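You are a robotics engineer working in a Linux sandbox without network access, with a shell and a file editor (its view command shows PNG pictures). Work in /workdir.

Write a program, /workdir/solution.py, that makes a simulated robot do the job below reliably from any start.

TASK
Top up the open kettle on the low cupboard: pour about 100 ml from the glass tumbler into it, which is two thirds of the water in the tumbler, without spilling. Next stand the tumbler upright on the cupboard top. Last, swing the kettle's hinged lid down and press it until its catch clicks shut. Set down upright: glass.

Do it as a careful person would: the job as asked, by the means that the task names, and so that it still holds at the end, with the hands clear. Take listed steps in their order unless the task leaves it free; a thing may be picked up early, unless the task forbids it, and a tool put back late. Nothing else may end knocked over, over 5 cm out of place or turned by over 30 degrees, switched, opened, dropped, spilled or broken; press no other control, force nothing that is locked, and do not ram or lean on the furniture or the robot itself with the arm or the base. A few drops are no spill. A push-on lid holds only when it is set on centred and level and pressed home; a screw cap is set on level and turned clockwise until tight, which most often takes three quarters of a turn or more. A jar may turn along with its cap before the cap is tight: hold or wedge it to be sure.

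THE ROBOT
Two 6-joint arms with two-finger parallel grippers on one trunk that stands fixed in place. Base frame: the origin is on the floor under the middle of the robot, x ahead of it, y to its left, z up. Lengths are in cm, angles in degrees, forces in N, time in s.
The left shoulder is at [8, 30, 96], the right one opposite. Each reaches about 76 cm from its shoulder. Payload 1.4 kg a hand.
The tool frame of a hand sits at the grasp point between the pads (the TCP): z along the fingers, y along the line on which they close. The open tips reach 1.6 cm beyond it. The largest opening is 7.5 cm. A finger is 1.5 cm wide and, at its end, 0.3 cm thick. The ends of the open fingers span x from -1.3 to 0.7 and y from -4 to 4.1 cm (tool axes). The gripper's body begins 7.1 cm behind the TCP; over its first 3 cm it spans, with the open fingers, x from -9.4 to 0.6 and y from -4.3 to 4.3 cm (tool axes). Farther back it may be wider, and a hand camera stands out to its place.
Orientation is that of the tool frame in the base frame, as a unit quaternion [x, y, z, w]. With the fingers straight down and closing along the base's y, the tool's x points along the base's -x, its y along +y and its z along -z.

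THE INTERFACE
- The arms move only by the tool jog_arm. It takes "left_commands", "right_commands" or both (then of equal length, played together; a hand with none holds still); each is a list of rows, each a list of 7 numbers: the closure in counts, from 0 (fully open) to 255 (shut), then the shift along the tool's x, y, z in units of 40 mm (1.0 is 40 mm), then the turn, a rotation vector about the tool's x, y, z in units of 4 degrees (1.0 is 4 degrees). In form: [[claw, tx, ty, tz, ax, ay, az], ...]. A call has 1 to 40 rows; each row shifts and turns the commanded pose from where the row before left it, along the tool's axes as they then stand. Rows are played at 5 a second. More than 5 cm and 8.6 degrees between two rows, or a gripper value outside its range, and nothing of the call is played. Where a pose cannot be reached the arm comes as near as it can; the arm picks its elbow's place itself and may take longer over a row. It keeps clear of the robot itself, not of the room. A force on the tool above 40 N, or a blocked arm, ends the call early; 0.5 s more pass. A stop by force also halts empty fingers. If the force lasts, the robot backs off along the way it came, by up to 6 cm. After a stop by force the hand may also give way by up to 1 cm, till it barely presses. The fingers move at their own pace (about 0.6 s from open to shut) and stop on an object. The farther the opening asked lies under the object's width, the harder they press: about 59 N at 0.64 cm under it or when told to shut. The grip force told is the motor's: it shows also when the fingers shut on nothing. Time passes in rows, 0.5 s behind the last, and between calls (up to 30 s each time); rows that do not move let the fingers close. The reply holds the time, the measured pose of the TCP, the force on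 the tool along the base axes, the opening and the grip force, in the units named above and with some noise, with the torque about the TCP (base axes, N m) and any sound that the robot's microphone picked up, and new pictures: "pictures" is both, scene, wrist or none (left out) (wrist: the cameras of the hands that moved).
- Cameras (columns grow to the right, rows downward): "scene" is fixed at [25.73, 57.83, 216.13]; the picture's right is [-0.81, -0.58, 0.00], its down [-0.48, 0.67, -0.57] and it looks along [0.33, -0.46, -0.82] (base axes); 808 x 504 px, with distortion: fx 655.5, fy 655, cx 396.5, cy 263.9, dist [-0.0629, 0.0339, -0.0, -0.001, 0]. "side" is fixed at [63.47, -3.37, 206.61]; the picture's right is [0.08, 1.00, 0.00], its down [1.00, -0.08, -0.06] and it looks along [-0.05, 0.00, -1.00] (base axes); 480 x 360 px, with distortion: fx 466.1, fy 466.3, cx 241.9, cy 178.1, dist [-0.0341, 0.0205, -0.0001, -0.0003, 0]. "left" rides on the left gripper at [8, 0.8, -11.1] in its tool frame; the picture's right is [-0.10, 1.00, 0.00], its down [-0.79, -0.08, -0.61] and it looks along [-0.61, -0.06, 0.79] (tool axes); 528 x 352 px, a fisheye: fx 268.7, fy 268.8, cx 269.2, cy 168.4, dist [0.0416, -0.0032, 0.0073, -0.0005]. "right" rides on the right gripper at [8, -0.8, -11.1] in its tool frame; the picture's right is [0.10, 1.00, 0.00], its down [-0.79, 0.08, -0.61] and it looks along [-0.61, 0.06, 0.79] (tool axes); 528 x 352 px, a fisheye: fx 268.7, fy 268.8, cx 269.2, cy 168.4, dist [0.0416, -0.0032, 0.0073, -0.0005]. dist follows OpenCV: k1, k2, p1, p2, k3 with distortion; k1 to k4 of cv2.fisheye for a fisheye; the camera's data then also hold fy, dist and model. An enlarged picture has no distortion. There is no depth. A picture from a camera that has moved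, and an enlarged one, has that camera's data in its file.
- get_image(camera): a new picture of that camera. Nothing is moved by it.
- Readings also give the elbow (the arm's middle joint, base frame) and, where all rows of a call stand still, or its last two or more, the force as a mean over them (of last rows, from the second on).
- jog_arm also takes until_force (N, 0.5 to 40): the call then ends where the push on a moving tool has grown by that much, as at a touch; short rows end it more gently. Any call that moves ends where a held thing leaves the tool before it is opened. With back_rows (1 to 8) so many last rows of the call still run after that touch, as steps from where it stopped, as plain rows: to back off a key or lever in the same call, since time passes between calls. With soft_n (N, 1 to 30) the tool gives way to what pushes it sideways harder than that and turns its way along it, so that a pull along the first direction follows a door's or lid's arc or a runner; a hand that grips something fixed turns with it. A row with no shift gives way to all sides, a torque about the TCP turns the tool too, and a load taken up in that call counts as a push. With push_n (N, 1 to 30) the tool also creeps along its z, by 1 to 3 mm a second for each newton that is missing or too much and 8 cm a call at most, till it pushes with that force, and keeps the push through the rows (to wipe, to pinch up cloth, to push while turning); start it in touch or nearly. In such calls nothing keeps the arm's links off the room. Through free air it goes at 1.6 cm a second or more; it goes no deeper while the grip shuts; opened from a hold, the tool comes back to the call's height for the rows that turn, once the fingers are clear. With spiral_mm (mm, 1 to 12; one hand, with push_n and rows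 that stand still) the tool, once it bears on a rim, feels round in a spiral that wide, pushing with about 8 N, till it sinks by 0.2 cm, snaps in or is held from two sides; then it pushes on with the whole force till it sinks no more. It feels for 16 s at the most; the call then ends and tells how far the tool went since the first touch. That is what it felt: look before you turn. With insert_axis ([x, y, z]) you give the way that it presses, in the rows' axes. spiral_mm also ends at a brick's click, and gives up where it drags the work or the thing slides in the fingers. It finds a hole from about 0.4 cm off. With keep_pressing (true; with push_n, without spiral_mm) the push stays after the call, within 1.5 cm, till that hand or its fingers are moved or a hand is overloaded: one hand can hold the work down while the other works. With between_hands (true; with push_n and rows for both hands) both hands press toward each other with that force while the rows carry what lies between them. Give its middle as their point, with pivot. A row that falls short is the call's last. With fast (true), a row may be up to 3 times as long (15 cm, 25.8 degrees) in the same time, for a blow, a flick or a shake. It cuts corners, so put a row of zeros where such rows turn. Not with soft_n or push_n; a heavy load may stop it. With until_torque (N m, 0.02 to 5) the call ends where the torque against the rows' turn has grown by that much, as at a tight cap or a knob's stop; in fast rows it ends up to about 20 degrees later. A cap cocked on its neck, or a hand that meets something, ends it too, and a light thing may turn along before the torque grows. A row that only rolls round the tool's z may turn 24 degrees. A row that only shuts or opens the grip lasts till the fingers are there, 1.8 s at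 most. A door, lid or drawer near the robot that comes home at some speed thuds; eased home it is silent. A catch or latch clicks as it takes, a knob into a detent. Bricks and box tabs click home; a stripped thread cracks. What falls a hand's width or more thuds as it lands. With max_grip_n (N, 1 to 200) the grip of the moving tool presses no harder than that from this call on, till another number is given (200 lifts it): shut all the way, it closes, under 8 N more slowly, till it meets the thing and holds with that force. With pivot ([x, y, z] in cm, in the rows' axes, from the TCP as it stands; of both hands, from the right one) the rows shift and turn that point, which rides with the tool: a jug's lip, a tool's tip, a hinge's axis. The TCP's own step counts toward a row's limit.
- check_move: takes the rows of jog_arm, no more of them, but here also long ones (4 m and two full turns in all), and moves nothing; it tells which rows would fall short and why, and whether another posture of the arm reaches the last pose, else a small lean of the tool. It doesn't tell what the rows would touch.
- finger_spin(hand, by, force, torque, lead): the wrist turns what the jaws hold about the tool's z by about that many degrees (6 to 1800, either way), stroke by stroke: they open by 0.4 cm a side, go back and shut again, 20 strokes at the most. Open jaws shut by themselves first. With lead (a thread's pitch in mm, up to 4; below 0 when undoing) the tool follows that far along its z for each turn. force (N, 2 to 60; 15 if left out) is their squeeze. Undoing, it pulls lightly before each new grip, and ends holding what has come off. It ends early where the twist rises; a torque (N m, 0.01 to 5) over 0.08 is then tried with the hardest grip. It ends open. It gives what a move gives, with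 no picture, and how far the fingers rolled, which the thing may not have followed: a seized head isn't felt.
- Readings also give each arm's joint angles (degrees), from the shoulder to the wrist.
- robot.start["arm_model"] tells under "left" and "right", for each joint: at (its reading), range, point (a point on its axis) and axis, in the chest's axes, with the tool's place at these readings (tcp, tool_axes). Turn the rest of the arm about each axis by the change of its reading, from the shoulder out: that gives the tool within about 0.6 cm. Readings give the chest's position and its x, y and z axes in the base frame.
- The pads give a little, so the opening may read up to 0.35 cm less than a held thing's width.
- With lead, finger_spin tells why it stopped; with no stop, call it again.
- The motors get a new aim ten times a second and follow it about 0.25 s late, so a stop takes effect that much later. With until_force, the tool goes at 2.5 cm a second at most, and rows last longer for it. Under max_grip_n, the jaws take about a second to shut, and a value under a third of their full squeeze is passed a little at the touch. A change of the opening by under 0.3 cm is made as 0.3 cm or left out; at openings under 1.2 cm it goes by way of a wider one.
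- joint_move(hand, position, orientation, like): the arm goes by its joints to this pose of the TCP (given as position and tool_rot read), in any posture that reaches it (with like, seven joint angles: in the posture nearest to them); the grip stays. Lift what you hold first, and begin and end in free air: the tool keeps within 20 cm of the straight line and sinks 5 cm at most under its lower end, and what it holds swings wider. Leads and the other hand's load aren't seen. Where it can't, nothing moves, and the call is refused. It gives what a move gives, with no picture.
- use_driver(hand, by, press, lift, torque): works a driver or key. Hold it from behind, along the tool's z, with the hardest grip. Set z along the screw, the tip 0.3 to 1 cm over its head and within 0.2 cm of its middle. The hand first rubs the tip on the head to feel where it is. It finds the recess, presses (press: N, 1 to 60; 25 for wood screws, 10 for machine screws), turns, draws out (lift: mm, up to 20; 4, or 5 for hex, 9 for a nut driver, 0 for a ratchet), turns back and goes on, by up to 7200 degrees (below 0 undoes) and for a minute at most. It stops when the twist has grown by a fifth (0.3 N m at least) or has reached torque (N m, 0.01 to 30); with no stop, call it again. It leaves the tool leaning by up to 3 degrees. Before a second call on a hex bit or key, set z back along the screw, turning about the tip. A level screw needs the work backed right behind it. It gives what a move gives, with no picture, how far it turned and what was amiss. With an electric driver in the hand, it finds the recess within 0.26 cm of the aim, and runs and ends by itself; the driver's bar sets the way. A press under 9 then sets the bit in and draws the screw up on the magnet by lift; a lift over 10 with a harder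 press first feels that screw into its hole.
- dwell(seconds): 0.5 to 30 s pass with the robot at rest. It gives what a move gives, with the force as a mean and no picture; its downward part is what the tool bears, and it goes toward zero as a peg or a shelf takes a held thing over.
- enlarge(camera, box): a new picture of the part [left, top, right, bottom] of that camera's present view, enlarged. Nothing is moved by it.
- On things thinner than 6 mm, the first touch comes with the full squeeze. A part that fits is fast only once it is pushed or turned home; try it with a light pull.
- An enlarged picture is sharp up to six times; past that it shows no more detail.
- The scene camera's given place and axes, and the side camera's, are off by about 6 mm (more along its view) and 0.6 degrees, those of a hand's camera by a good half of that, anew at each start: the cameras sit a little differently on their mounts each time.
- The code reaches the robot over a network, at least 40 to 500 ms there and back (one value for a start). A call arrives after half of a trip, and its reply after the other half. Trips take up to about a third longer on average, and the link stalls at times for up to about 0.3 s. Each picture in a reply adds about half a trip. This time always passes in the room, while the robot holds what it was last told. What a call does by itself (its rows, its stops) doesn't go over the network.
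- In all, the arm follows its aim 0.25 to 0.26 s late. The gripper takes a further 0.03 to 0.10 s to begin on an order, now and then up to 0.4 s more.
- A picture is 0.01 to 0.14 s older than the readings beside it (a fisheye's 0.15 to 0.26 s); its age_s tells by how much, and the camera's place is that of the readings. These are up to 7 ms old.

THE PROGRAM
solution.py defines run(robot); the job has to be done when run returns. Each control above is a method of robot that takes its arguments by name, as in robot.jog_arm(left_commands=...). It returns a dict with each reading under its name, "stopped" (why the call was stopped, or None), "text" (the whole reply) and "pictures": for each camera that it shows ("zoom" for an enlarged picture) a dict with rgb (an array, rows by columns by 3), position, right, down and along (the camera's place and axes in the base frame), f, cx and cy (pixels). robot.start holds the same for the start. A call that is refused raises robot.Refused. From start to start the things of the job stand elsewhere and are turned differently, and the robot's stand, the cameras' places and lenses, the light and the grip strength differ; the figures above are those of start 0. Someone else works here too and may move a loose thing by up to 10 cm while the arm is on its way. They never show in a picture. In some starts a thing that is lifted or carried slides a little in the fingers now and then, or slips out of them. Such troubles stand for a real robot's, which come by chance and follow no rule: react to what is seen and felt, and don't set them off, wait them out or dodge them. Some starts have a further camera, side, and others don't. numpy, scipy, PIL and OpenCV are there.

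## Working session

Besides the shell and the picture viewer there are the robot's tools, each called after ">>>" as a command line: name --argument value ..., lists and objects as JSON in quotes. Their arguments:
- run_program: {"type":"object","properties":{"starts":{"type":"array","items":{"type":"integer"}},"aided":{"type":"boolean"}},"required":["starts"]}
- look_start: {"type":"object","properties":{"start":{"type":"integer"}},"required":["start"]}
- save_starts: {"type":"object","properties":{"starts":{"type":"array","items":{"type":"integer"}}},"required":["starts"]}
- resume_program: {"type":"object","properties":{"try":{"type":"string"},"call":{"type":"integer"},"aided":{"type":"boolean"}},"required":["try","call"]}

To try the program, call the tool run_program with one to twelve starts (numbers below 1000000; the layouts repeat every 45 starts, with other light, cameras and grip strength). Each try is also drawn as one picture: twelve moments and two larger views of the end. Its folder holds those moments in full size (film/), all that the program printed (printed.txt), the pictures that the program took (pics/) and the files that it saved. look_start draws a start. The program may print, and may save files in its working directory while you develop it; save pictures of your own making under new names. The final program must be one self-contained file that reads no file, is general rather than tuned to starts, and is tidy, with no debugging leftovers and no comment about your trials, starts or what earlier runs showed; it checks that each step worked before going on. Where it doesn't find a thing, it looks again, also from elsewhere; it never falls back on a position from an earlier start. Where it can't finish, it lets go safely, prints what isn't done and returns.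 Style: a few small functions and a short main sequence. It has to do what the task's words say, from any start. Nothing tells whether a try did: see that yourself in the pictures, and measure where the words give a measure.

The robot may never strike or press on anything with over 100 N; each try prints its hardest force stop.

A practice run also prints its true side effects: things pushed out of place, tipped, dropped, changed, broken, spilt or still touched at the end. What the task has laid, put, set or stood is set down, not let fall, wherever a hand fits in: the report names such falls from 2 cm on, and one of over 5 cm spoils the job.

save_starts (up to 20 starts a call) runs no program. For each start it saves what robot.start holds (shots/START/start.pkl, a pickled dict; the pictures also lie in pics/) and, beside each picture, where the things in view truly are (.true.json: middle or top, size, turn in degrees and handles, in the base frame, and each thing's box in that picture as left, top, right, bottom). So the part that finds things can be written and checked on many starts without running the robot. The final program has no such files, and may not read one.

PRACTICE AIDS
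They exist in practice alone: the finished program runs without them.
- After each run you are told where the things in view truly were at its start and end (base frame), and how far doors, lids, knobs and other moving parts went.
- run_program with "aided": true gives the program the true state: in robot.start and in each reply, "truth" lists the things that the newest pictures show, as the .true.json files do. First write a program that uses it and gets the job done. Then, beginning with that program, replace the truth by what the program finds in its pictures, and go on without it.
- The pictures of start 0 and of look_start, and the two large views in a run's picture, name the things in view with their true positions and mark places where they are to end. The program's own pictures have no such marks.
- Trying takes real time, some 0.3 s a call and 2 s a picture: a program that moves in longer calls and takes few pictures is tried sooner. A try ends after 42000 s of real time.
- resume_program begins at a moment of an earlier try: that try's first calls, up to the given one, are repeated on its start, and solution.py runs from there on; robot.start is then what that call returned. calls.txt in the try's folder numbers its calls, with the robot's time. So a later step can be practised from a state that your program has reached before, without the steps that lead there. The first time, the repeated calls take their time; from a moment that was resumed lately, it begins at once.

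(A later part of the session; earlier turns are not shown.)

```bash
cd /workdir; cat > summ.py <<'E'
import json,pickle,glob,os,sys
import numpy as np
for s in sorted(int(x) for x in os.listdir('shots')):
    d=pickle.load(open(f'shots/{s}/start.pkl','rb'))
    th={}
    for f in glob.glob(f'shots/{s}/pics/*.true.json'):
        for t in json.load(open(f))['things']: th[t['name']]=t
    g=th['brush glass'];k=th['kettle'];c=th.get('low cupboard top',{}).get('top')
    print(s,'side' in d['pictures'],'glass',g['centre'][:2],'kettle',k['centre'][:2],k['yaw'],'cup',c,'cam',np.round(d['pictures']['scene']['position']), g['size'],k['size'])
E
python3 summ.py
python3 - <<'E'
from PIL import Image
import json
ims=[]
for s in range(0,12):
    im=Image.open(f'/workdir/shots/{s}/pics/000_scene.png')
    th={t['name']:t for t in json.load(open(f'/workdir/shots/{s}/pics/000_scene.true.json'))['things']}
    b=th['kettle']['box'];g=th.get('brush glass',th['kettle'])['box']
    cx=(min(b[0],g[0])+max(b[2],g[2]))//2;cy=(min(b[1],g[1])+max(b[3],g[3]))//2
    ims.append(im.crop((cx-120,cy-110,cx+120,cy+110)).resize((480,440),Image.LANCZOS))
M=Image.new('RGB',(480*4,440*3))
for i,im in enumerate(ims): M.paste(im,(i%4*480,i//4*440))
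M.save('/workdir/pics/m1.png')
E
```

```text
0 True glass [65.9, 5.9] kettle [67.0, -11.9] 90.0 cup [74.8, -10.0, 80.0] cam [ 26.  58. 216.] [7.0, 6.8, 10.0] [21.9, 15.6, 19.6]
1 True glass [64.8, 12.8] kettle [62.7, -9.0] 83.0 cup [74.8, -10.0, 80.0] cam [ 15. -58. 179.] [7.0, 6.8, 10.0] [21.9, 15.6, 19.6]
2 True glass [62.0, 12.6] kettle [65.5, -5.5] -88.0 cup [74.8, -5.0, 80.0] cam [ 45.  61. 180.] [7.0, 6.8, 10.0] [21.9, 15.6, 19.6]
3 True glass [55.7, 18.3] kettle [61.4, -8.0] 88.0 cup [69.8, -5.0, 80.0] cam [ 16. -53. 185.] [7.0, 6.8, 10.0] [21.9, 15.6, 19.6]
4 True glass [53.4, 10.8] kettle [60.4, -8.7] 83.0 cup [69.8, -10.0, 80.0] cam [  0. -65. 168.] [7.0, 6.8, 10.0] [21.9, 15.6, 19.6]
5 True glass [64.7, 12.4] kettle [67.0, -6.9] 90.0 cup [74.8, -5.0, 80.0] cam [ 28.  66. 215.] [7.0, 6.8, 10.0] [21.9, 15.6, 19.6]
6 True glass [56.5, 22.6] kettle [58.4, -10.4] 177.0 cup [69.8, -5.0, 80.0] cam [  4. -62. 218.] [7.0, 6.8, 10.0] [21.9, 15.6, 19.6]
7 True glass [67.8, 17.4] kettle [66.7, -6.3] -94.0 cup [79.8, -10.0, 80.0] cam [ 84.  53. 185.] [7.0, 6.8, 10.0] [21.9, 15.6, 19.6]
8 True glass [67.5, 21.3] kettle [70.4, -5.1] 88.0 cup [79.8, -5.0, 80.0] cam [ 27.  45. 184.] [7.0, 6.8, 10.0] [21.9, 15.6, 19.6]
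9 True glass [62.8, 16.6] kettle [59.3, -4.2] 75.0 cup [69.8, -5.0, 80.0] cam [ 13. -56. 178.] [7.0, 6.8, 10.0] [21.9, 15.6, 19.6]
10 True glass [65.7, 20.1] kettle [62.0, -1.9] 90.0 cup None cam [ 13.  51. 175.] [7.0, 6.8, 10.0] [21.9, 15.6, 19.6]
11 True glass [67.2, 7.6] kettle [67.0, -11.9] 90.0 cup [74.8, -10.0, 80.0] cam [ 15. -49. 183.] [7.0, 6.8, 10.0] [21.9, 15.6, 19.6]
12 True glass [55.6, 8.3] kettle [62.0, -11.9] 90.0 cup None cam [ 43. -65. 189.] [7.0, 6.8, 10.0] [21.9, 15.6, 19.6]
13 True glass [68.2, 12.2] kettle [67.0, -11.9] 90.0 cup [74.8, -10.0, 80.0] cam [  1. -63. 159.] [7.0, 6.8, 10.0] [21.9, 15.6, 19.6]
14 True glass [66.7, 26.2] kettle [72.0, -1.9] 90.0 cup [79.8, 0.0, 80.0] cam [  5.  63. 209.] [7.0, 6.8, 10.0] [21.9, 15.6, 19.6]
15 True glass [66.9, 4.7] kettle [67.0, -11.9] 90.0 cup [74.8, -10.0, 80.0] cam [ 15. -55. 179.] [7.0, 6.8, 10.0] [21.9, 15.6, 19.6]
16 True glass [70.8, 11.1] kettle [72.0, -6.9] 90.0 cup [79.8, -5.0, 80.0] cam [ 37.  13. 201.] [7.0, 6.8, 10.0] [21.9, 15.6, 19.6]
17 True glass [69.9, 13.5] kettle [67.0, -11.9] 90.0 cup [74.8, -10.0, 80.0] cam [ 22. -68. 174.] [7.0, 6.8, 10.0] [21.9, 15.6, 19.6]
18 True glass [59.4, 6.1] kettle [67.0, -11.9] 90.0 cup [74.8, -10.0, 80.0] cam [ -4. -67. 210.] [7.0, 6.8, 10.0] [21.9, 15.6, 19.6]
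19 True glass [69.9, 8.1] kettle [63.6, -11.7] 178.0 cup [74.8, -5.0, 80.0] cam [ 14. 104. 171.] [7.0, 6.8, 10.0] [21.9, 15.6, 19.6]
20 True glass [72.0, 15.5] kettle [71.2, -11.1] 93.0 cup [79.8, -10.0, 80.0] cam [ 18. -58. 179.] [7.0, 6.8, 10.0] [21.9, 15.6, 19.6]
21 True glass [65.5, 16.3] kettle [62.0, -11.9] 90.0 cup [69.8, -10.0, 80.0] cam [ 32.  40. 187.] [7.0, 6.8, 10.0] [21.9, 15.6, 19.6]
22 True glass [67.2, 20.3] kettle [64.6, -5.7] -79.0 cup [74.8, -5.0, 80.0] cam [ 21. -56. 180.] [7.0, 6.8, 10.0] [21.9, 15.6, 19.6]
23 True glass [62.4, 8.3] kettle [67.0, -11.9] 90.0 cup [74.8, -10.0, 80.0] cam [ 57.  -4. 207.] [7.0, 6.8, 10.0] [21.9, 15.6, 19.6]
24 True glass [74.1, 18.0] kettle [67.5, 0.2] 85.0 cup [79.8, 0.0, 80.0] cam [  9.  53. 217.] [7.0, 6.8, 10.0] [21.9, 15.6, 19.6]
25 False glass [68.2, 13.8] kettle [67.0, -6.9] 90.0 cup [74.8, -5.0, 80.0] cam [ 46.  10. 204.] [7.0, 6.8, 10.0] [21.9, 15.6, 19.6]
26 True glass [64.3, 24.3] kettle [72.0, -6.9] 90.0 cup [79.8, -5.0, 80.0] cam [  6.  74. 199.] [7.0, 6.8, 10.0] [21.9, 15.6, 19.6]
27 True glass [56.2, 27.1] kettle [62.0, -1.9] 90.0 cup [69.8, 0.0, 80.0] cam [ 19. -54. 182.] [7.0, 6.8, 10.0] [21.9, 15.6, 19.6]
28 True glass [67.2, 14.6] kettle [63.7, -3.2] 83.0 cup [74.8, 0.0, 80.0] cam [ 29.  13. 199.] [7.0, 6.8, 10.0] [21.9, 15.6, 19.6]
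29 True glass [53.5, 16.8] kettle [58.9, -2.4] 103.0 cup [69.8, 0.0, 80.0] cam [ 17. -56. 180.] [7.0, 6.8, 10.0] [21.9, 15.6, 19.6]
30 True glass [69.9, 6.7] kettle [67.0, -11.9] 90.0 cup [74.8, -10.0, 80.0] cam [  2. -62. 161.] [7.0, 6.8, 10.0] [21.9, 15.6, 19.6]
31 True glass [72.9, 15.5] kettle [72.0, -6.9] 90.0 cup None cam [ 20. -62. 174.] [7.0, 6.8, 10.0] [21.9, 15.6, 19.6]
32 True glass [67.0, 20.2] kettle [67.0, -1.9] 90.0 cup None cam [ 18.  57. 173.] [7.0, 6.8, 10.0] [21.9, 15.6, 19.6]
33 True glass [55.7, 17.3] kettle [62.0, -1.9] 90.0 cup [69.8, 0.0, 80.0] cam [  9.  45. 181.] [7.0, 6.8, 10.0] [21.9, 15.6, 19.6]
34 True glass [55.6, 22.5] kettle [62.0, -6.9] 90.0 cup [69.8, -5.0, 80.0] cam [ 30. -62. 185.] [7.0, 6.8, 10.0] [21.9, 15.6, 19.6]
```

View /workdir/pics/m1.png

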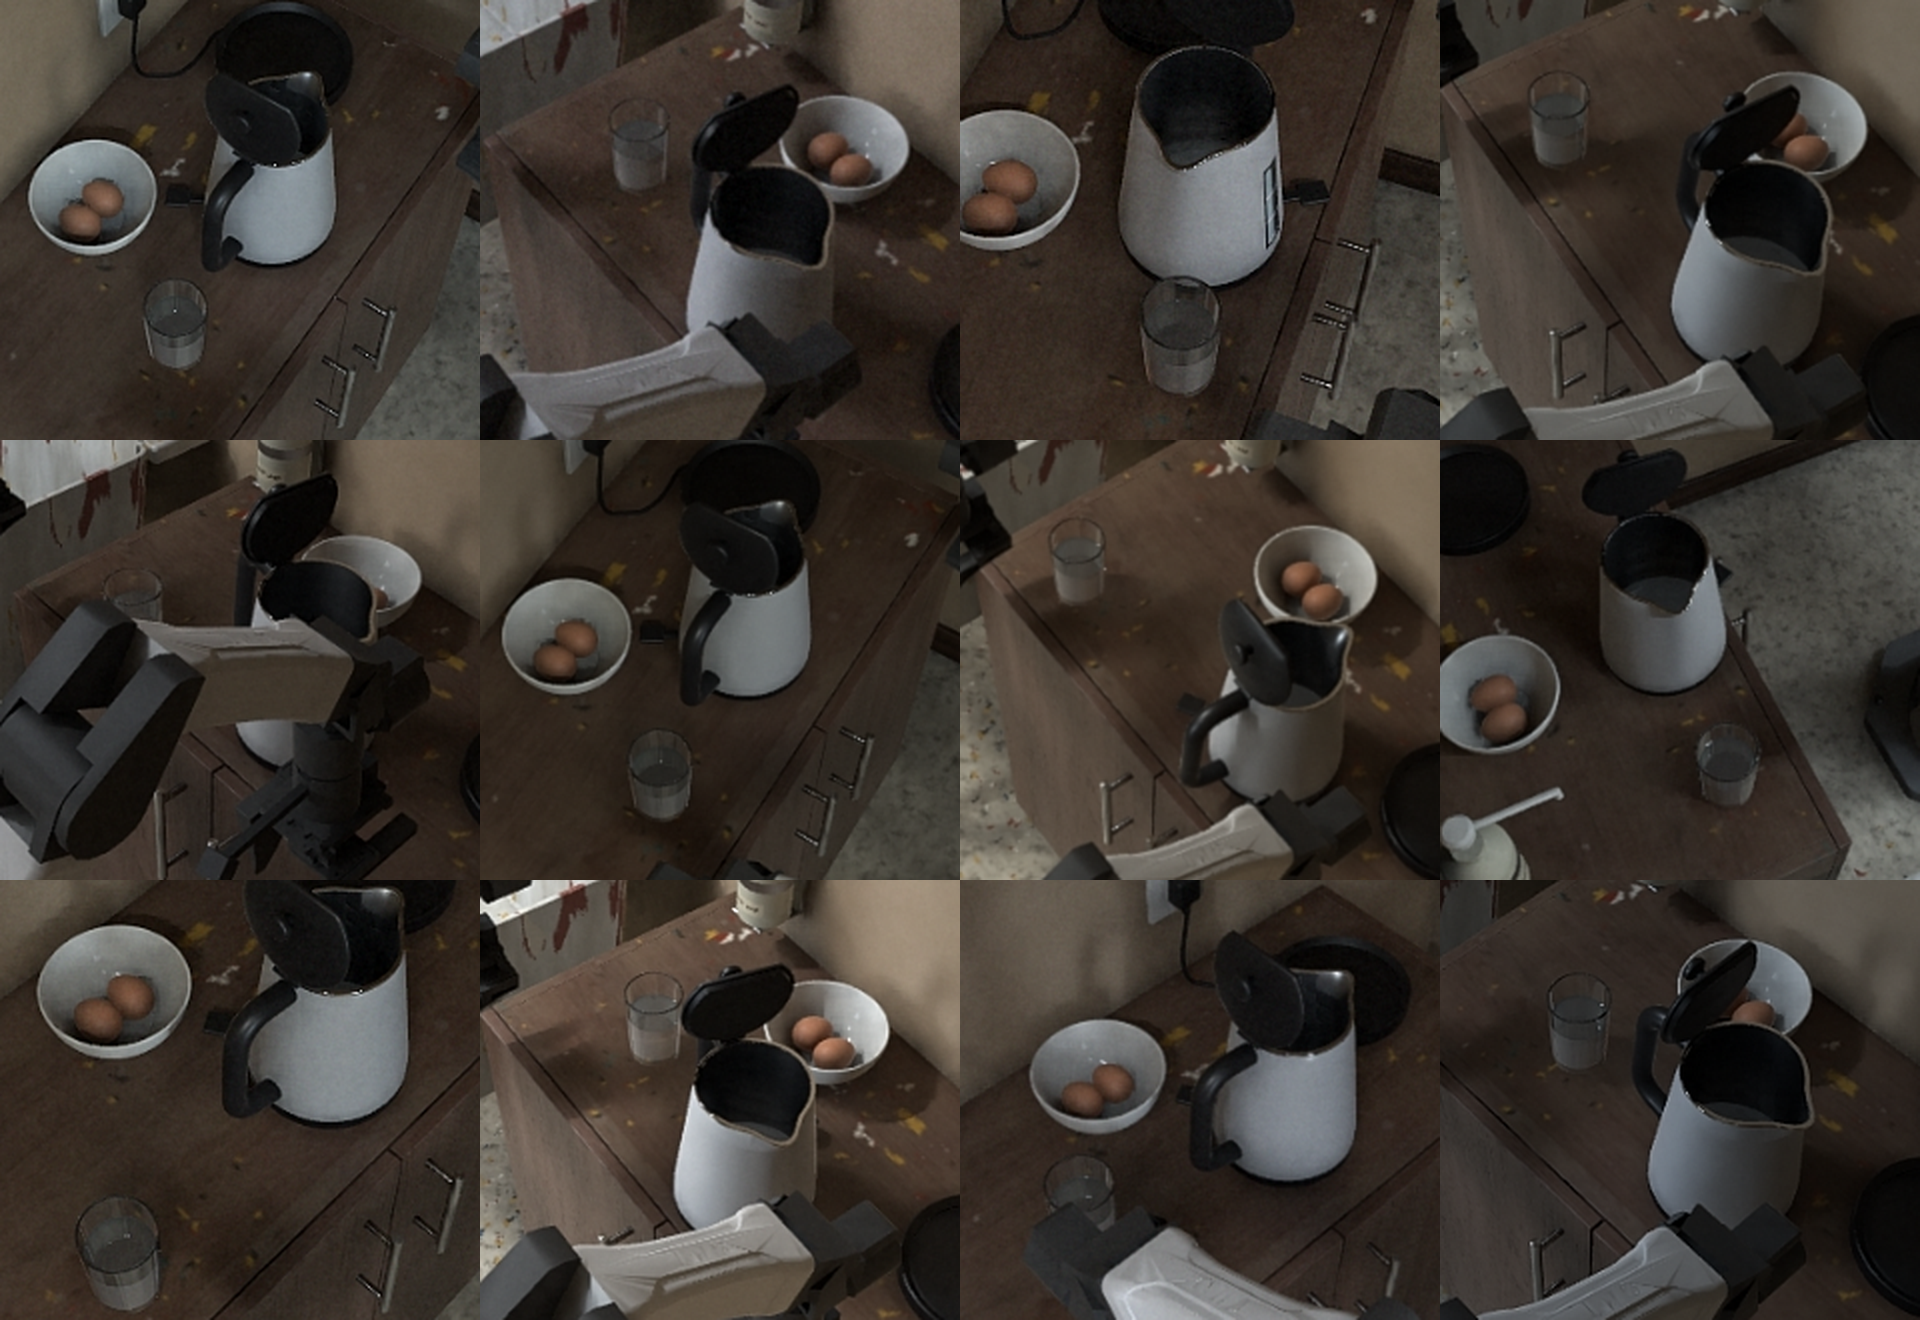

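```bash
cd /workdir; cat > solution.py <<'E'
import numpy as np, pickle, json
from PIL import Image
def run(robot):
    s=robot.start
    print(s['truth'])
    print([a for a in dir(robot) if not a.startswith('_')])
    for cam in ('scene','side'):
        r=robot.get_image(camera=cam)
        print(r['text'])
        print(r.keys())
        T=r['truth']
        print(type(T))
        th={t['name']:t for t in (T if isinstance(T,list) else T['things'])}
        for n in ('brush glass','kettle'):
            b=th[n]['box']
            m=20 if n=='brush glass' else 25
            r=robot.enlarge(camera=cam,box=[b[0]-m,b[1]-m,b[2]+m,b[3]+m])
            z=r['pictures']['zoom']
            print(r['text'][:600])
            print({k:(v if k!='rgb' else v.shape) for k,v in z.items()})
E
```

```text
(no output)
```

>>> run_program --starts '[0]' --aided true

```text
start 0: the program crashed; ended at 0 s after 1 calls; force stops 0; side effects: none; picture: runs/003_start0/film.png
truly, at the start (base frame, cm): brush glass middle [65.9, 5.9, 85.0], turned 34.0 degrees; kettle middle [67.0, -11.9, 89.8], turned 90.0 degrees; low cupboard top top [74.8, -10.0, 80.0], turned -90.0 degrees; kettle lid middle [66.9, -9.7, 105.6], turned to 81.9 degrees (shut 0.0, open 82.0); kettle base middle [78.0, -35.2, 81.1], turned -90.0 degrees; kettle switch middle [76.7, -9.5, 82.2], turned to -0.0 degrees (shut 0.0, open 14.0)
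truly, at the end (base frame, cm): brush glass middle [65.9, 5.9, 85.0], turned 34.0 degrees; kettle middle [67.0, -11.9, 89.8], turned 90.0 degrees; low cupboard top top [74.8, -10.0, 80.0], turned -90.0 degrees; kettle lid middle [66.9, -9.7, 105.6], turned to 81.9 degrees (shut 0.0, open 82.0); kettle base middle [78.0, -35.2, 81.1], turned -90.0 degrees; kettle switch middle [76.7, -9.5, 82.2], turned to -0.0 degrees (shut 0.0, open 14.0)
truly, parts that move: kettle lid turns from 0 (shut) to 82 (open) degrees: 81.9 at the start, 81.9 to 81.9 on the way, 81.9 at the end; kettle switch turns from 0 (shut) to 14 (open) degrees: -0 at the start, -0 to -0 on the way, -0 at the end
[{'name': 'brush glass', 'centre': [65.9, 5.9, 85.0], 'size': [7.0, 6.8, 10.0], 'yaw': 34.0, 'tilt': 0, 'foot_top_z': [80.0, 90.0]}, {'name': 'kettle', 'centre': [67.0, -11.9, 89.8], 'size': [21.9, 15.6, 19.6], 'yaw': 90.0, 'tilt': 0, 'foot_top_z': [80.0, 99.6], 'handles': [[67.0, -2.5, 91.3]]}, {'name': 'low cupboard top', 'top': [74.8, -10.0, 80.0], 'size': [79.0, 39.0], 'yaw': -90.0}, {'name': 'kettle lid', 'centre': [66.9, -9.7, 105.6], 'handles': [[67.0, -7.6, 107.6]], 'moves': 'turns', 'axis': [-1.0, 0.0, 0.0], 'pivot': [67.0, -8.8, 99.9], 'now': 81.9, 'shut_open': [0.0, 82.0]}, {'name': 'kettle base', 'centre': [78.0, -35.2, 81.1], 'size': [17.9, 17.9, 2.3], 'yaw': -90.0, 'tilt': 0, 'foot_top_z': [80.0, 82.3]}, {'name': 'kettle switch', 'centre': [76.7, -9.5, 82.2], 'handles': [[77.1, -9.2, 82.6]], 'moves': 'turns', 'axis': [-0.5, 0.87, 0.0], 'pivot': [73.3, -11.4, 82.2], 'now': -0.0, 'shut_open': [0.0, 14.0]}]
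['Refused', 'start']
taken
dict_keys(['stopped', 'text', 'taken', 'truth', 'pictures'])
<class 'list'>
Traceback (most recent call last):
  File "solution.py", line 15, in run
    b=th[n]['box']
      ~~~~~^^^^^^^
KeyError: 'box'
```

```bash
cd /workdir; cat > solution.py <<'E'
import numpy as np, pickle, json
from PIL import Image
def proj(c,P):
    d=np.array(P)-c['position']; z=d@c['along']
    return c['cx']+c['f']*(d@c['right'])/z, c['cy']+c['f']*(d@c['down'])/z
def run(robot):
    s=robot.start
    th={t['name']:t for t in s['truth']}
    for cam in ('scene','side'):
        for n,m in (('brush glass',45),('kettle',80)):
            u,v=proj(s['pictures'][cam],np.array(th[n]['centre'])+[0,0,4*(n=='kettle')])
            r=robot.enlarge(camera=cam,box=[int(u-m),int(v-m),int(u+m),int(v+m)])
            z=r['pictures']['zoom']
            print(r['text'][:600])
            print({k:(v if k!='rgb' else v.shape) for k,v in z.items()})
    r=robot.enlarge(camera='left',box=[150,100,400,300])
    z=r['pictures']['zoom']
    print({k:(v if k!='rgb' else v.shape) for k,v in z.items()})
E
```

```text
(no output)
```

>>> run_program --starts '[0]' --aided true

```text
start 0: the program ran to its end; ended at 2 s after 5 calls; force stops 0; side effects: none; picture: runs/004_start0/film.png
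truly, at the start (base frame, cm): brush glass middle [65.9, 5.9, 85.0], turned 34.0 degrees; kettle middle [67.0, -11.9, 89.8], turned 90.0 degrees; low cupboard top top [74.8, -10.0, 80.0], turned -90.0 degrees; kettle lid middle [66.9, -9.7, 105.6], turned to 81.9 degrees (shut 0.0, open 82.0); kettle base middle [78.0, -35.2, 81.1], turned -90.0 degrees; kettle switch middle [76.7, -9.5, 82.2], turned to -0.0 degrees (shut 0.0, open 14.0)
truly, at the end (base frame, cm): brush glass middle [65.9, 5.9, 85.0], turned 34.0 degrees; kettle middle [67.0, -11.9, 89.8], turned 90.0 degrees; low cupboard top top [74.8, -10.0, 80.0], turned -90.0 degrees; kettle lid middle [66.9, -9.7, 105.6], turned to 81.9 degrees (shut 0.0, open 82.0); kettle base middle [78.0, -35.2, 81.1], turned -90.0 degrees; kettle switch middle [76.7, -9.5, 82.2], turned to -0.0 degrees (shut 0.0, open 14.0)
truly, parts that move: kettle lid turns from 0 (shut) to 82 (open) degrees: 81.9 at the start, 81.9 to 81.9 on the way, 81.9 at the end; kettle switch turns from 0 (shut) to 14 (open) degrees: -0 at the start, -0 to -0 on the way, -0 at the end
5.60 times; it has an f, cx and cy of its own
{'position': array([ 25.73,  57.83, 216.13]), 'right': array([-0.813 , -0.5822,  0.    ]), 'down': array([-0.4778,  0.6672, -0.5715]), 'along': array([ 0.3328, -0.4646, -0.8206]), 'f': 3670.9, 'cx': 468.3, 'cy': -281.1, 'age_s': 0.032, 'rgb': (507, 808, 3)}
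3.15 times; it has an f, cx and cy of its own
{'position': array([ 25.73,  57.83, 216.13]), 'right': array([-0.813 , -0.5822,  0.    ]), 'down': array([-0.4778,  0.6672, -0.5715]), 'along': array([ 0.3328, -0.4646, -0.8206]), 'f': 2067.6, 'cx': 304.0, 'cy': 202.1, 'age_s': 0.018, 'rgb': (507, 808, 3)}
3.98 times; it has an f, cx and cy of its own
{'position': array([ 63.47,  -3.37, 206.61]), 'right': array([0.0752, 0.9972, 0.    ]), 'down': array([ 0.9957, -0.0751, -0.055 ]), 'along': array([-0.0549,  0.0041, -0.9985]), 'f': 1853.1, 'cx': 96.1, 'cy': 52.1, 'age_s': 0.022, 'rgb': (358, 480, 3)}
2.23 times; it has an f, cx and cy of its own
{'position': array([ 63.47,  -3.37, 206.61]), 'right': array([0.0752, 0.9972, 0.    ]), 'down': array([ 0.9957, -0.0751, -0.055 ]), 'along': array([-0.0549,  0.0041, -0.9985]), 'f': 1041.0, 'cx': 318.1, 'cy': 82.9, 'age_s': 0.041, 'rgb': (358, 480, 3)}
{'position': array([ 31.52,  30.73, 100.12]), 'right': array([0.109 , 0.994 , 0.0066]), 'down': array([ 0.7922, -0.091 ,  0.6035]), 'along': array([ 0.6005, -0.0605, -0.7973]), 'f': 490.3, 'cx': 249.6, 'cy': 192.3, 'age_s': 0.2, 'rgb': (528, 528, 3)}
```

```bash
cd /workdir; ls runs/004_start0 runs/004_start0/pics; cat runs/004_start0/calls.txt; cat > mont.py <<'E'
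import sys
from PIL import Image
import numpy as np
def mont(files,out,cols=2,gamma=0.7,h=None):
    ims=[Image.open(f).convert('RGB') if isinstance(f,str) else Image.fromarray(f) for f in files]
    if h: ims=[i.resize((int(i.width*h/i.height),h),Image.LANCZOS) for i in ims]
    W=max(i.width for i in ims);H=max(i.height for i in ims)
    M=Image.new('RGB',(W*min(cols,len(ims)),H*((len(ims)+cols-1)//cols)))
    for k,i in enumerate(ims): M.paste(i,(k%cols*W,k//cols*H))
    a=(255*(np.asarray(M)/255.)**gamma).astype(np.uint8)
    Image.fromarray(a).save(out)
if __name__=='__main__':
    mont(sys.argv[4:],'/workdir/pics/m.png',int(sys.argv[1]),float(sys.argv[2]),int(sys.argv[3]) or None)
E
python3 mont.py 2 0.7 0 $(ls runs/004_start0/pics/*zoom*.png | head -4)
```

```text
runs/004_start0:
calls.txt
film
film.png
pics
printed.txt
solution.py

runs/004_start0/pics:
000_left.json
000_left.png
000_right.json
000_right.png
000_scene.json
000_scene.png
000_side.json
000_side.png
001_zoom.json
001_zoom.png
002_zoom.json
002_zoom.png
003_zoom.json
003_zoom.png
004_zoom.json
004_zoom.png
005_zoom.json
005_zoom.png
1 0.2 s enlarge
2 0.6 s enlarge
3 1.0 s enlarge
4 1.5 s enlarge
5 1.9 s enlarge
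```

View /workdir/pics/m.png

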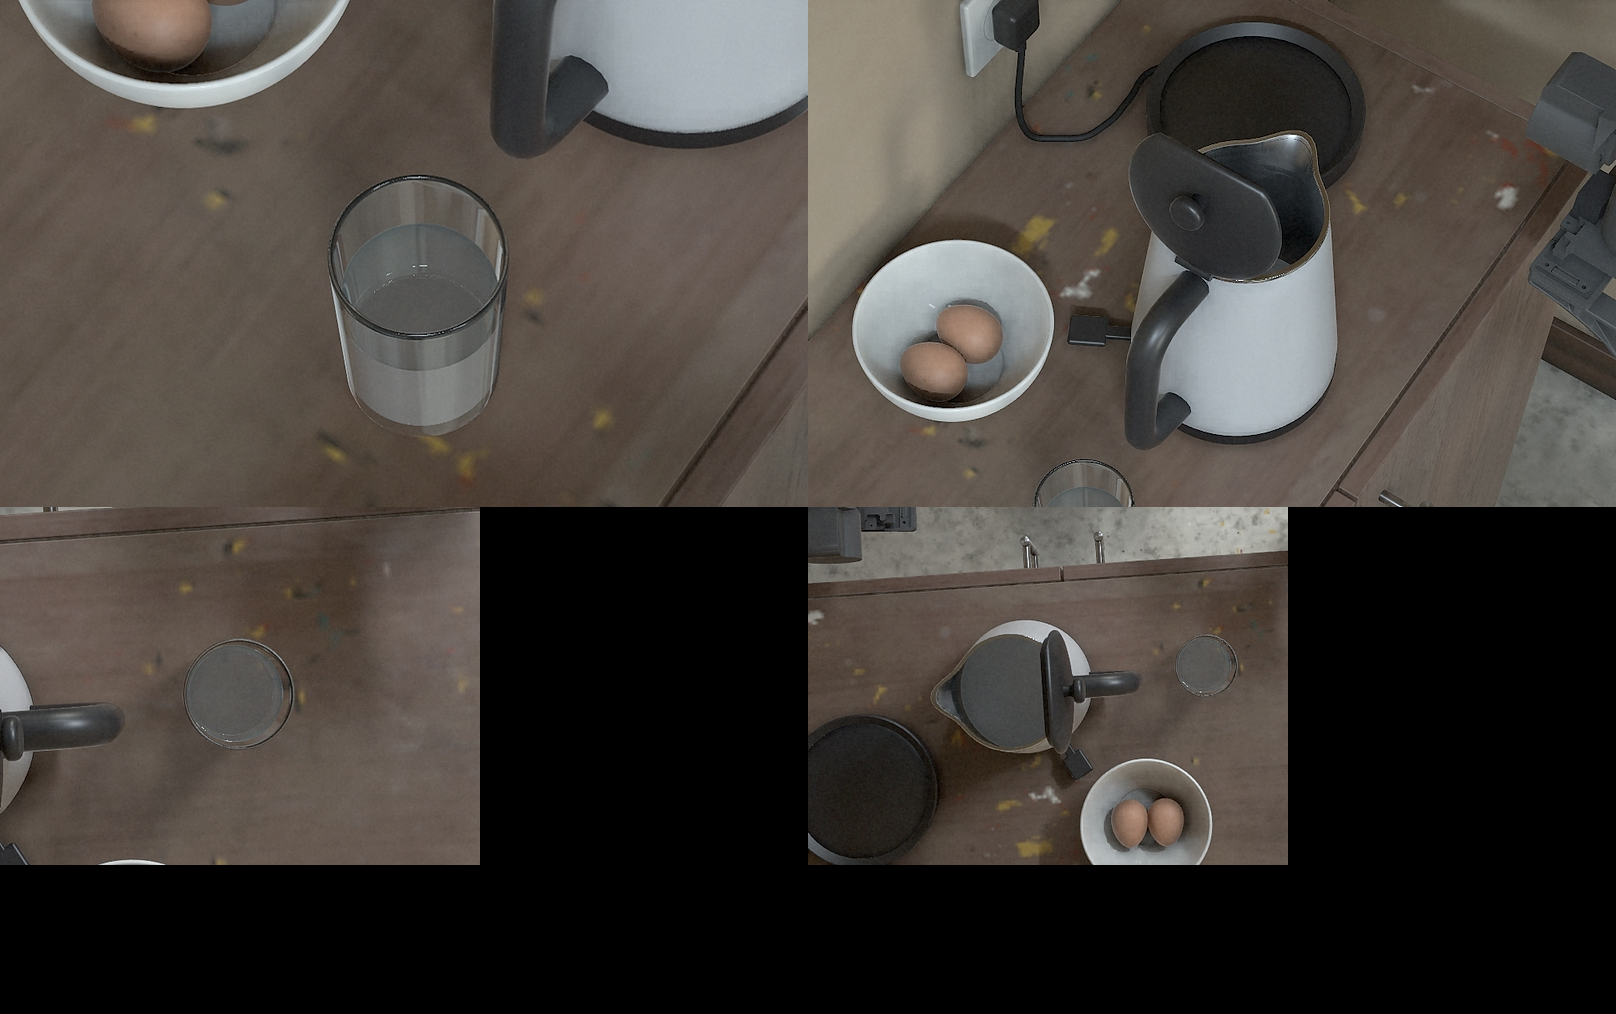

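```bash
cd /workdir; cat > kin.py <<'E'
import numpy as np, pickle
from scipy.spatial.transform import Rotation as Rot
UP=np.array([0,0,1.])
def rot(axis,deg):
    a=np.asarray(axis,float); return Rot.from_rotvec(a/np.linalg.norm(a)*np.radians(deg)).as_matrix()
def skew(a): return np.array([[0,-a[2],a[1]],[a[2],0,-a[0]],[-a[1],a[0],0]])
class Kin:
    def __init__(s,start,hand):
        m=start['arm_model'][hand]; s.ix=[0,1,3,4,5,6]
        c=np.array(start['chest position'])
        s.at=np.array(m['at'])[s.ix]; s.rng=np.array(m['range'])[s.ix]
        s.pt=np.array(m['point'])[s.ix]+c; s.ax=np.array(m['axis'])[s.ix]; s.ax/=np.linalg.norm(s.ax,axis=1)[:,None]
        s.p0=np.array(m['tcp'])+c; s.R0=Rot.from_matrix(np.array(m['tool_axes']).T).as_matrix()
        s.K=[skew(a) for a in s.ax]; s.K2=[k@k for k in s.K]
    def fk(s,q,full=False):
        R=np.eye(3);t=np.zeros(3);P=[];A=[]
        for i,a in enumerate(np.radians(q-s.at)):
            P.append(R@s.pt[i]+t);A.append(R@s.ax[i])
            r=np.eye(3)+np.sin(a)*s.K[i]+(1-np.cos(a))*s.K2[i]
            t=t+R@(s.pt[i]-r@s.pt[i]);R=R@r
        out=(R@s.p0+t,R@s.R0)
        return out+(np.array(P),np.array(A)) if full else out
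    def ik(s,p,R,q=None,margin=2):
        q=s.at.copy() if q is None else q.copy()
        for it in range(60):
            p1,R1,P,A=s.fk(q,True)
            e=np.r_[p-p1,20*Rot.from_matrix(R@R1.T).as_rotvec()]
            if np.abs(e).max()<.01:break
            J=np.vstack([np.cross(A,p1-P).T,20*A.T])
            d=np.degrees(J.T@np.linalg.solve(J@J.T+1.0*np.eye(6),e))
            d*=min(1,20/np.abs(d).max())
            q=np.clip(q+d,s.rng[:,0]+margin,s.rng[:,1]-margin)
        return q,np.linalg.norm(e)
def aim(az,pitch,roll=0):
    # fingers toward azimuth az, pitch below level; camera underneath
    down=np.diag([-1.,1,-1])
    return rot(UP,az)@rot([0,1,0],pitch-90)@down@rot(UP,roll)
E
python3 - <<'E'
from kin import *
d=pickle.load(open('shots/0/start.pkl','rb'))
k=Kin(d,'left')
print(k.fk(k.at))
for z in (86,105,112):
  for pitch in (0,10,20,30,40,50,60,75,90):
    rr=[r for r in range(30,90) if k.ik(np.array([6+r,30,z]),aim(0,pitch))[1]<.1]
    print(z,pitch,rr[0] if rr else None,rr[-1] if rr else None, np.round(k.ik(np.array([6+rr[-1],30,z]),aim(0,pitch))[0]))
E
```

```text
(array([39.46, 29.96, 88.94]), array([[-0.9998939 ,  0.01028199, -0.01031863],
       [ 0.01021833,  0.99992855,  0.00620341],
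       [ 0.01038167,  0.00609731, -0.99992752]]))
86 0 53 77 [  0.  90.  27. -27.  90.  -0.]
86 10 41 76 [  0.  84.  30. -14.  90.  -0.]
86 20 33 74 [ 0. 78. 32. -0. 90.  0.]
86 30 30 72 [ 0. 84. 14. 23. 90.  0.]
86 40 30 68 [ 0. 73. 29. 28. 90.  0.]
86 50 30 64 [ 0. 70. 29. 41. 90.  0.]
86 60 30 60 [ 0. 71. 23. 56. 90.  0.]
86 75 30 53 [ 0. 66. 30. 69. 90.  0.]
86 90 30 47 [ 0. 68. 26. 86. 90.  0.]
105 0 30 75 [ 0. 64. 35. -9. 90. -0.]
105 10 30 73 [ 0. 63. 29.  9. 90. -0.]
105 20 30 70 [ 0. 62. 20. 27. 90.  0.]
105 30 30 66 [ 0. 61. 14. 45. 90.  0.]
105 40 30 61 [ 0. 54. 20. 56. 90.  0.]
105 50 30 56 [ 0. 54. 14. 72. 90.  0.]
105 60 30 50 [ 0. 43. 31. 76. 90.  0.]
105 75 30 40 [ 0. 30. 50. 86. 90.  0.]Traceback (most recent call last):
  File "<stdin>", line 8, in <module>
IndexError: list index out of range
```

```bash
cd /workdir; cat > devlib.py <<'E'
import pickle
class Rec:
    """dev only: records every reply"""
    def __init__(s,robot):
        s.r=robot; s.start=robot.start; s.Refused=robot.Refused; s.log=[('start',{},s.strip(robot.start))]
    def strip(s,r):
        o={k:v for k,v in r.items() if k not in('pictures','scene','left','right','side')}
        o['pictures']={c:{k:v for k,v in p.items() if k!='rgb'} for c,p in r.get('pictures',{}).items()}
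        return o
    def __getattr__(s,n):
        def f(**kw):
            r=getattr(s.r,n)(**kw); s.log.append((n,kw,s.strip(r))); return r
        return f
    def save(s): pickle.dump(s.log,open('log.pkl','wb'))
E
cat > p1.py <<'E'
def pose(r,h): return np.array(r[h+'_position']),Rot.from_quat(r[h+'_tool_rot']).as_matrix()
class Arm:
    def __init__(s,robot,h):
        s.robot=robot;s.h=h;s.r=robot.start;s.p,s.R=pose(s.r,h);s.claw=0;s.kin=Kin(robot.start,h)
    def go(s,p,R,step=2.5,ang=6,hold=0,**kw):
        rv=Rot.from_matrix(s.R.T@R).as_rotvec()
        n=int(max(1,np.ceil(np.linalg.norm(p-s.p)/step),np.ceil(np.degrees(np.linalg.norm(rv))/ang)))
        rows=[];dp=(p-s.p)/n;Rc=s.R
        for i in range(n):
            rows.append([s.claw]+list(Rc.T@dp/4)+list(np.degrees(rv)/n/4)); Rc=Rc@Rot.from_rotvec(rv/n).as_matrix()
        rows+=[[s.claw,0,0,0,0,0,0]]*hold
        for i in range(0,len(rows),40):
            s.r=s.robot.jog_arm(**{s.h+'_commands':[[float(x) for x in r] for r in rows[i:i+40]]},**kw)
        s.p,s.R=np.array(p,float),R
        pm,Rm=pose(s.r,s.h)
        print(s.h,'t',s.r['time'],'to',np.round(p,1),'err',np.round(pm-p,2),np.round(np.degrees(Rot.from_matrix(Rm@R.T).as_rotvec()),1),'F',s.r[s.h+'_contact_force'],s.r['stopped'],'w',s.r[s.h+'_grip_width'])
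        return s.r
def hd(az): return np.array([np.cos(np.radians(az)),np.sin(np.radians(az)),0])
def run(robot):
    robot=Rec(robot)
    try: main(robot)
    finally: robot.save()
E
cat > p2.py <<'E'
def main(robot):
    th={t['name']:t for t in robot.start['truth']}
    g=np.array(th['brush glass']['centre'])
    L=Arm(robot,'left')
    az=np.degrees(np.arctan2(g[1]-30,g[0]-6))
    L.go(L.p,L.R,hold=3); L.go(L.p,L.R,hold=3)
    L.go(np.array([35,28,100.]),aim(az,60))
    for back,z,pitch in ((25,105,20),(18,97,30),(12,90,30),(8,87,30),(5,87,30)):
        r=L.go(np.r_[g[:2],z]-back*hd(az),aim(az,pitch),hold=2,pictures='both')
    print(r['text'])
    r=robot.enlarge(camera='left',box=[150,60,390,300])
    r=robot.get_image(camera='side')
E
cat kin.py devlib.py p1.py p2.py > solution.py
```

```text
(no output)
```

>>> run_program --starts '[0]' --aided true

```text
start 0: the program ran to its end; ended at 18 s after 10 calls; force stops 0; side effects: none; picture: runs/005_start0/film.png
truly, at the start (base frame, cm): brush glass middle [65.9, 5.9, 85.0], turned 34.0 degrees; kettle middle [67.0, -11.9, 89.8], turned 90.0 degrees; low cupboard top top [74.8, -10.0, 80.0], turned -90.0 degrees; kettle lid middle [66.9, -9.7, 105.6], turned to 81.9 degrees (shut 0.0, open 82.0); kettle base middle [78.0, -35.2, 81.1], turned -90.0 degrees; kettle switch middle [76.7, -9.5, 82.2], turned to -0.0 degrees (shut 0.0, open 14.0)
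truly, at the end (base frame, cm): brush glass middle [65.9, 5.9, 85.0], turned 34.0 degrees; kettle middle [67.0, -11.9, 89.8], turned 90.0 degrees; low cupboard top top [74.8, -10.0, 80.0], turned -90.0 degrees; kettle lid middle [66.9, -9.7, 105.6], turned to 81.9 degrees (shut 0.0, open 82.0); kettle switch middle [76.7, -9.5, 82.2], turned to -0.0 degrees (shut 0.0, open 14.0); egg middle [84.0, 0.4, 82.8], turned -165.0 degrees; egg bowl middle [83.5, -2.0, 83.4], turned 0.0 degrees; egg middle [83.8, -3.8, 82.8], turned -126.0 degrees; soap pump middle [88.8, 19.0, 102.5], slid to -0.0 (shut 0.0, open 1.3); kettle base middle [78.0, -35.2, 81.1], turned -90.0 degrees; left low cupboard door middle [53.7, 9.9, 44.1], turned to 0.0 degrees (shut 0.0, open 108.0); kettle base plug middle [93.8, -23.0, 95.0], turned -90.0 degrees
truly, parts that move: kettle lid turns from 0 (shut) to 82 (open) degrees: 81.9 at the start, 81.9 to 81.9 on the way, 81.9 at the end; kettle switch turns from 0 (shut) to 14 (open) degrees: -0 at the start, -0 to -0 on the way, -0 at the end; soap pump slides from 0 (shut) to 13 (open) mm: -0 at the start, -0 to -0 on the way, -0 at the end; left low cupboard door turns from 0 (shut) to 108 (open) degrees: 0 at the start, 0 to 0 on the way, 0 at the end
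left t 1.5 to [39.4 29.9 88.9] err [ 0.   -0.02  0.  ] [0. 0. 0.] F [0.6, 0.0, 0.9] None w 7.5
left t 3.1 to [39.4 29.9 88.9] err [ 0.   -0.02  0.  ] [0. 0. 0.] F [-0.4, -0.8, -0.1] None w 7.5
left t 5.2 to [ 35.  28. 100.] err [ 0.15 -0.03 -0.07] [0.3 0.3 0.4] F [4.7, 0.1, 2.8] None w 7.5
left t 7.8 to [ 42.7  15.2 105. ] err [-0.01  0.15  0.32] [ 0.1 -0.2  0. ] F [0.7, 1.1, 1.7] None w 7.5
left t 10.3 to [49.2 12.6 97. ] err [-0.32  0.14 -0.09] [ 0.3  0.1 -0. ] F [-3.7, 2.2, -1.3] None w 7.5
left t 12.6 to [54.8 10.4 90. ] err [-0.47  0.15 -0.06] [0.4 0.5 0.1] F [-3.6, 1.1, 2.0] None w 7.5
left t 14.5 to [58.5  8.9 87. ] err [-0.42  0.06  0.06] [0.4 0.3 0.1] F [-4.0, 1.8, 1.7] None w 7.5
left t 16.4 to [61.3  7.8 87. ] err [-0.07 -0.03  0.46] [-0.  -0.6  0.3] F [-4.4, 0.9, 0.8] None w 7.5
time: 16.4
left_position: [61.19, 7.74, 87.46]
left_tool_rot: [0.163, 0.848, -0.093, 0.496]
left_contact_force: [-4.4, 0.9, 0.8]
left_mean force: [-6.01, 1.75, 0.96]
left_ft_torque: [-0.02, -0.06, 0.02]
left_grip_width: 7.5
left_gripper_force: 0.1
left_joint angles: [22.1, 40.5, 0.0, 94.4, -15.4, 90.4, 0.0]
left_elbow: [23.68, 22.81, 116.11]
right_position: [39.69, -30.25, 88.42]
right_tool_rot: [0.0, 1.0, -0.003, -0.001]
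right_contact_force: [-0.6, 0.5, -0.2]
right_mean force: [0.09, -0.07, -0.02]
right_ft_torque: [0.0, -0.04, -0.01]
right_grip_width: 7.5
right_gripper_force: 0.1
right_joint angles: [-0.3, 26.8, 0.0, 93.4, 59.9, 90.3, -0.3]
right_elbow: [19.91, -30.12, 119.6]
left joints allow a turn about the tool's z of: [120.0, -120.0]
chest position: [-0.0, 0.01, 96.0]
chest axes: [[1.0, 0.0, 0.0], [0.0, 1.0, 0.0], [0.0, 0.0, 1.0]]
```

```bash
cd /workdir; ls runs/005_start0 runs/005_start0/pics | tr '\n' ' '; cd runs/005_start0/pics; python3 /workdir/mont.py 3 0.7 0 004_left.png 005_left.png 006_left.png 007_left.png 008_left.png 009_zoom.png 008_scene.png 010_side.png
```

```text
runs/005_start0: calls.txt film film.png log.pkl pics printed.txt solution.py  runs/005_start0/pics: 000_left.json 000_left.png 000_right.json 000_right.png 000_scene.json 000_scene.png 000_side.json 000_side.png 005_left.json 005_left.png 005_scene.json 005_scene.png 006_left.json 006_left.png 006_scene.json 006_scene.png 007_left.json 007_left.png 007_scene.json 007_scene.png 008_left.json 008_left.png 008_scene.json 008_scene.png 009_left.json 009_left.png 009_scene.json 009_scene.png 010_zoom.json 010_zoom.png 011_side.json 011_side.png Traceback (most recent call last):
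  File "/workdir/mont.py", line 13, in <module>
    mont(sys.argv[4:],'/workdir/pics/m.png',int(sys.argv[1]),float(sys.argv[2]),int(sys.argv[3]) or None)
    ~~~~^^^^^^^^^^^^^^^^^^^^^^^^^^^^^^^^^^^^^^^^^^^^^^^^^^^^^^^^^^^^^^^^^^^^^^^^^^^^^^^^^^^^^^^^^^^^^^^^^
  File "/workdir/mont.py", line 5, in mont
    ims=[Image.open(f).convert('RGB') if isinstance(f,str) else Image.fromarray(f) for f in files]
         ~~~~~~~~~~^^^
    fp = builtins.open(filename, "rb")
FileNotFoundError: [Errno 2] No such file or directory: '004_left.png'
```

View /workdir/pics/m.png

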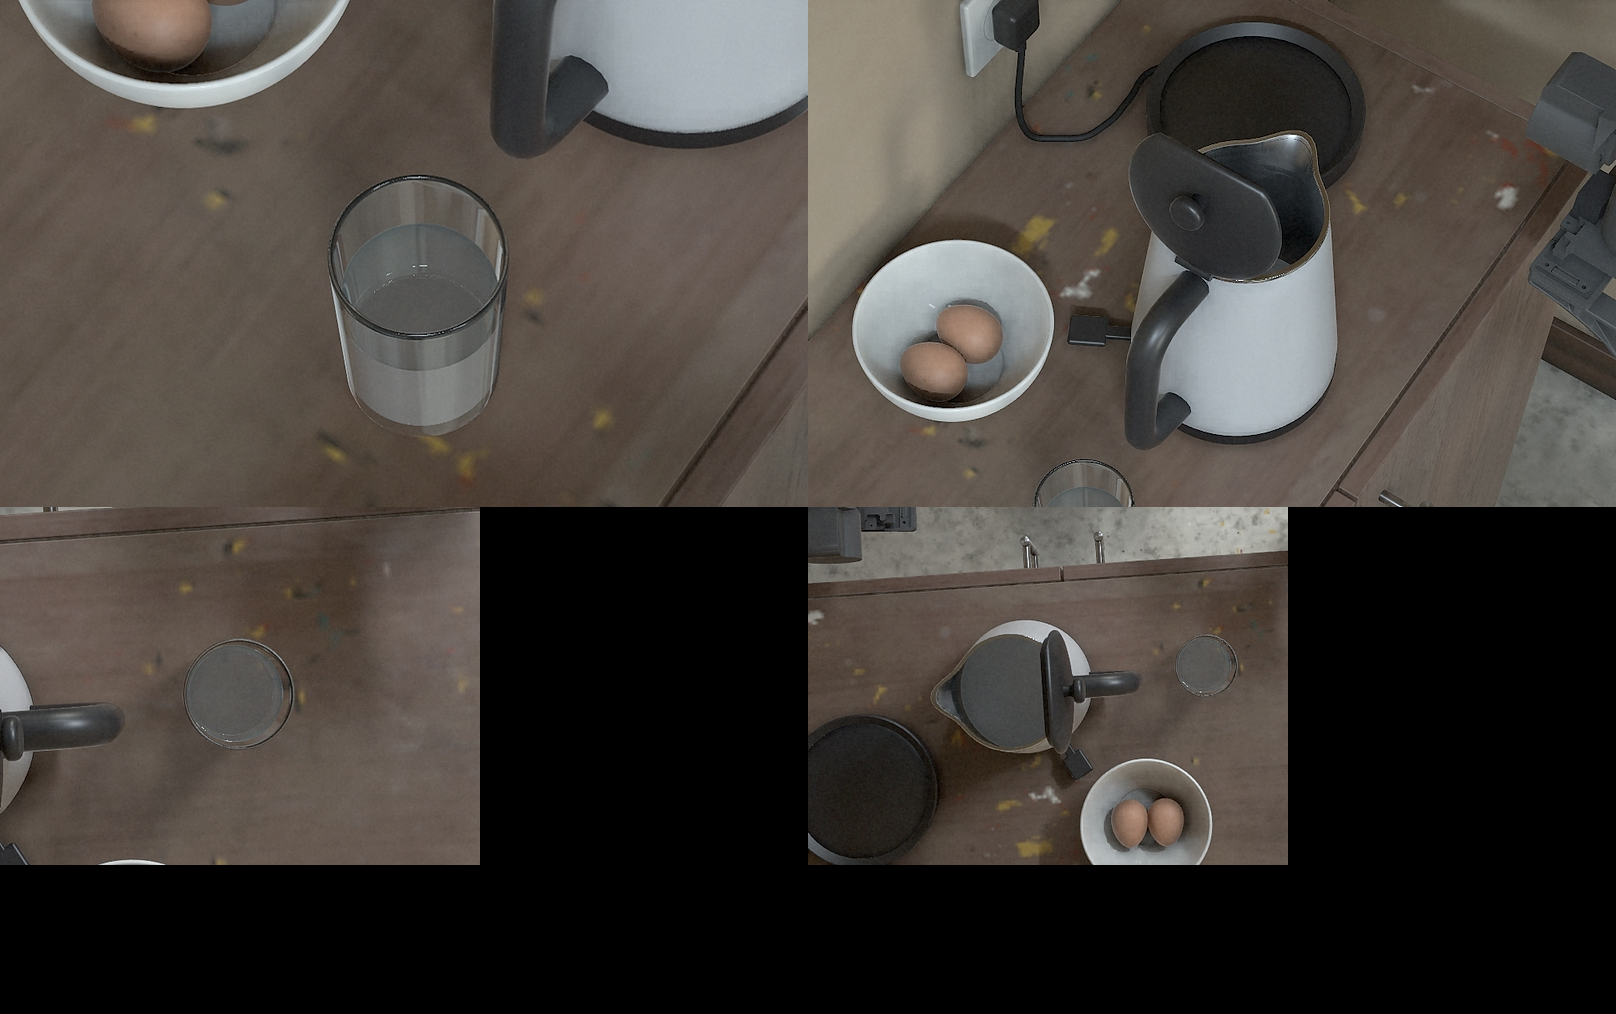

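```bash
cd /workdir/runs/005_start0/pics; python3 - <<'E'
import sys; sys.path.insert(0,'/workdir')
from mont import *
fs=['005_left.png','006_left.png','007_left.png','008_left.png','009_left.png','010_zoom.png']
ims=[np.asarray(Image.open(f).convert('RGB'))[::-1,::-1] for f in fs]
ims.append(np.asarray(Image.open('009_scene.png').convert('RGB').crop((280,220,560,500)).resize((352,352))))
ims.append(np.asarray(Image.open('011_side.png').convert('RGB')))
mont(ims,'/workdir/pics/m.png',3,0.7,352)
E
```

```text
(no output)
```

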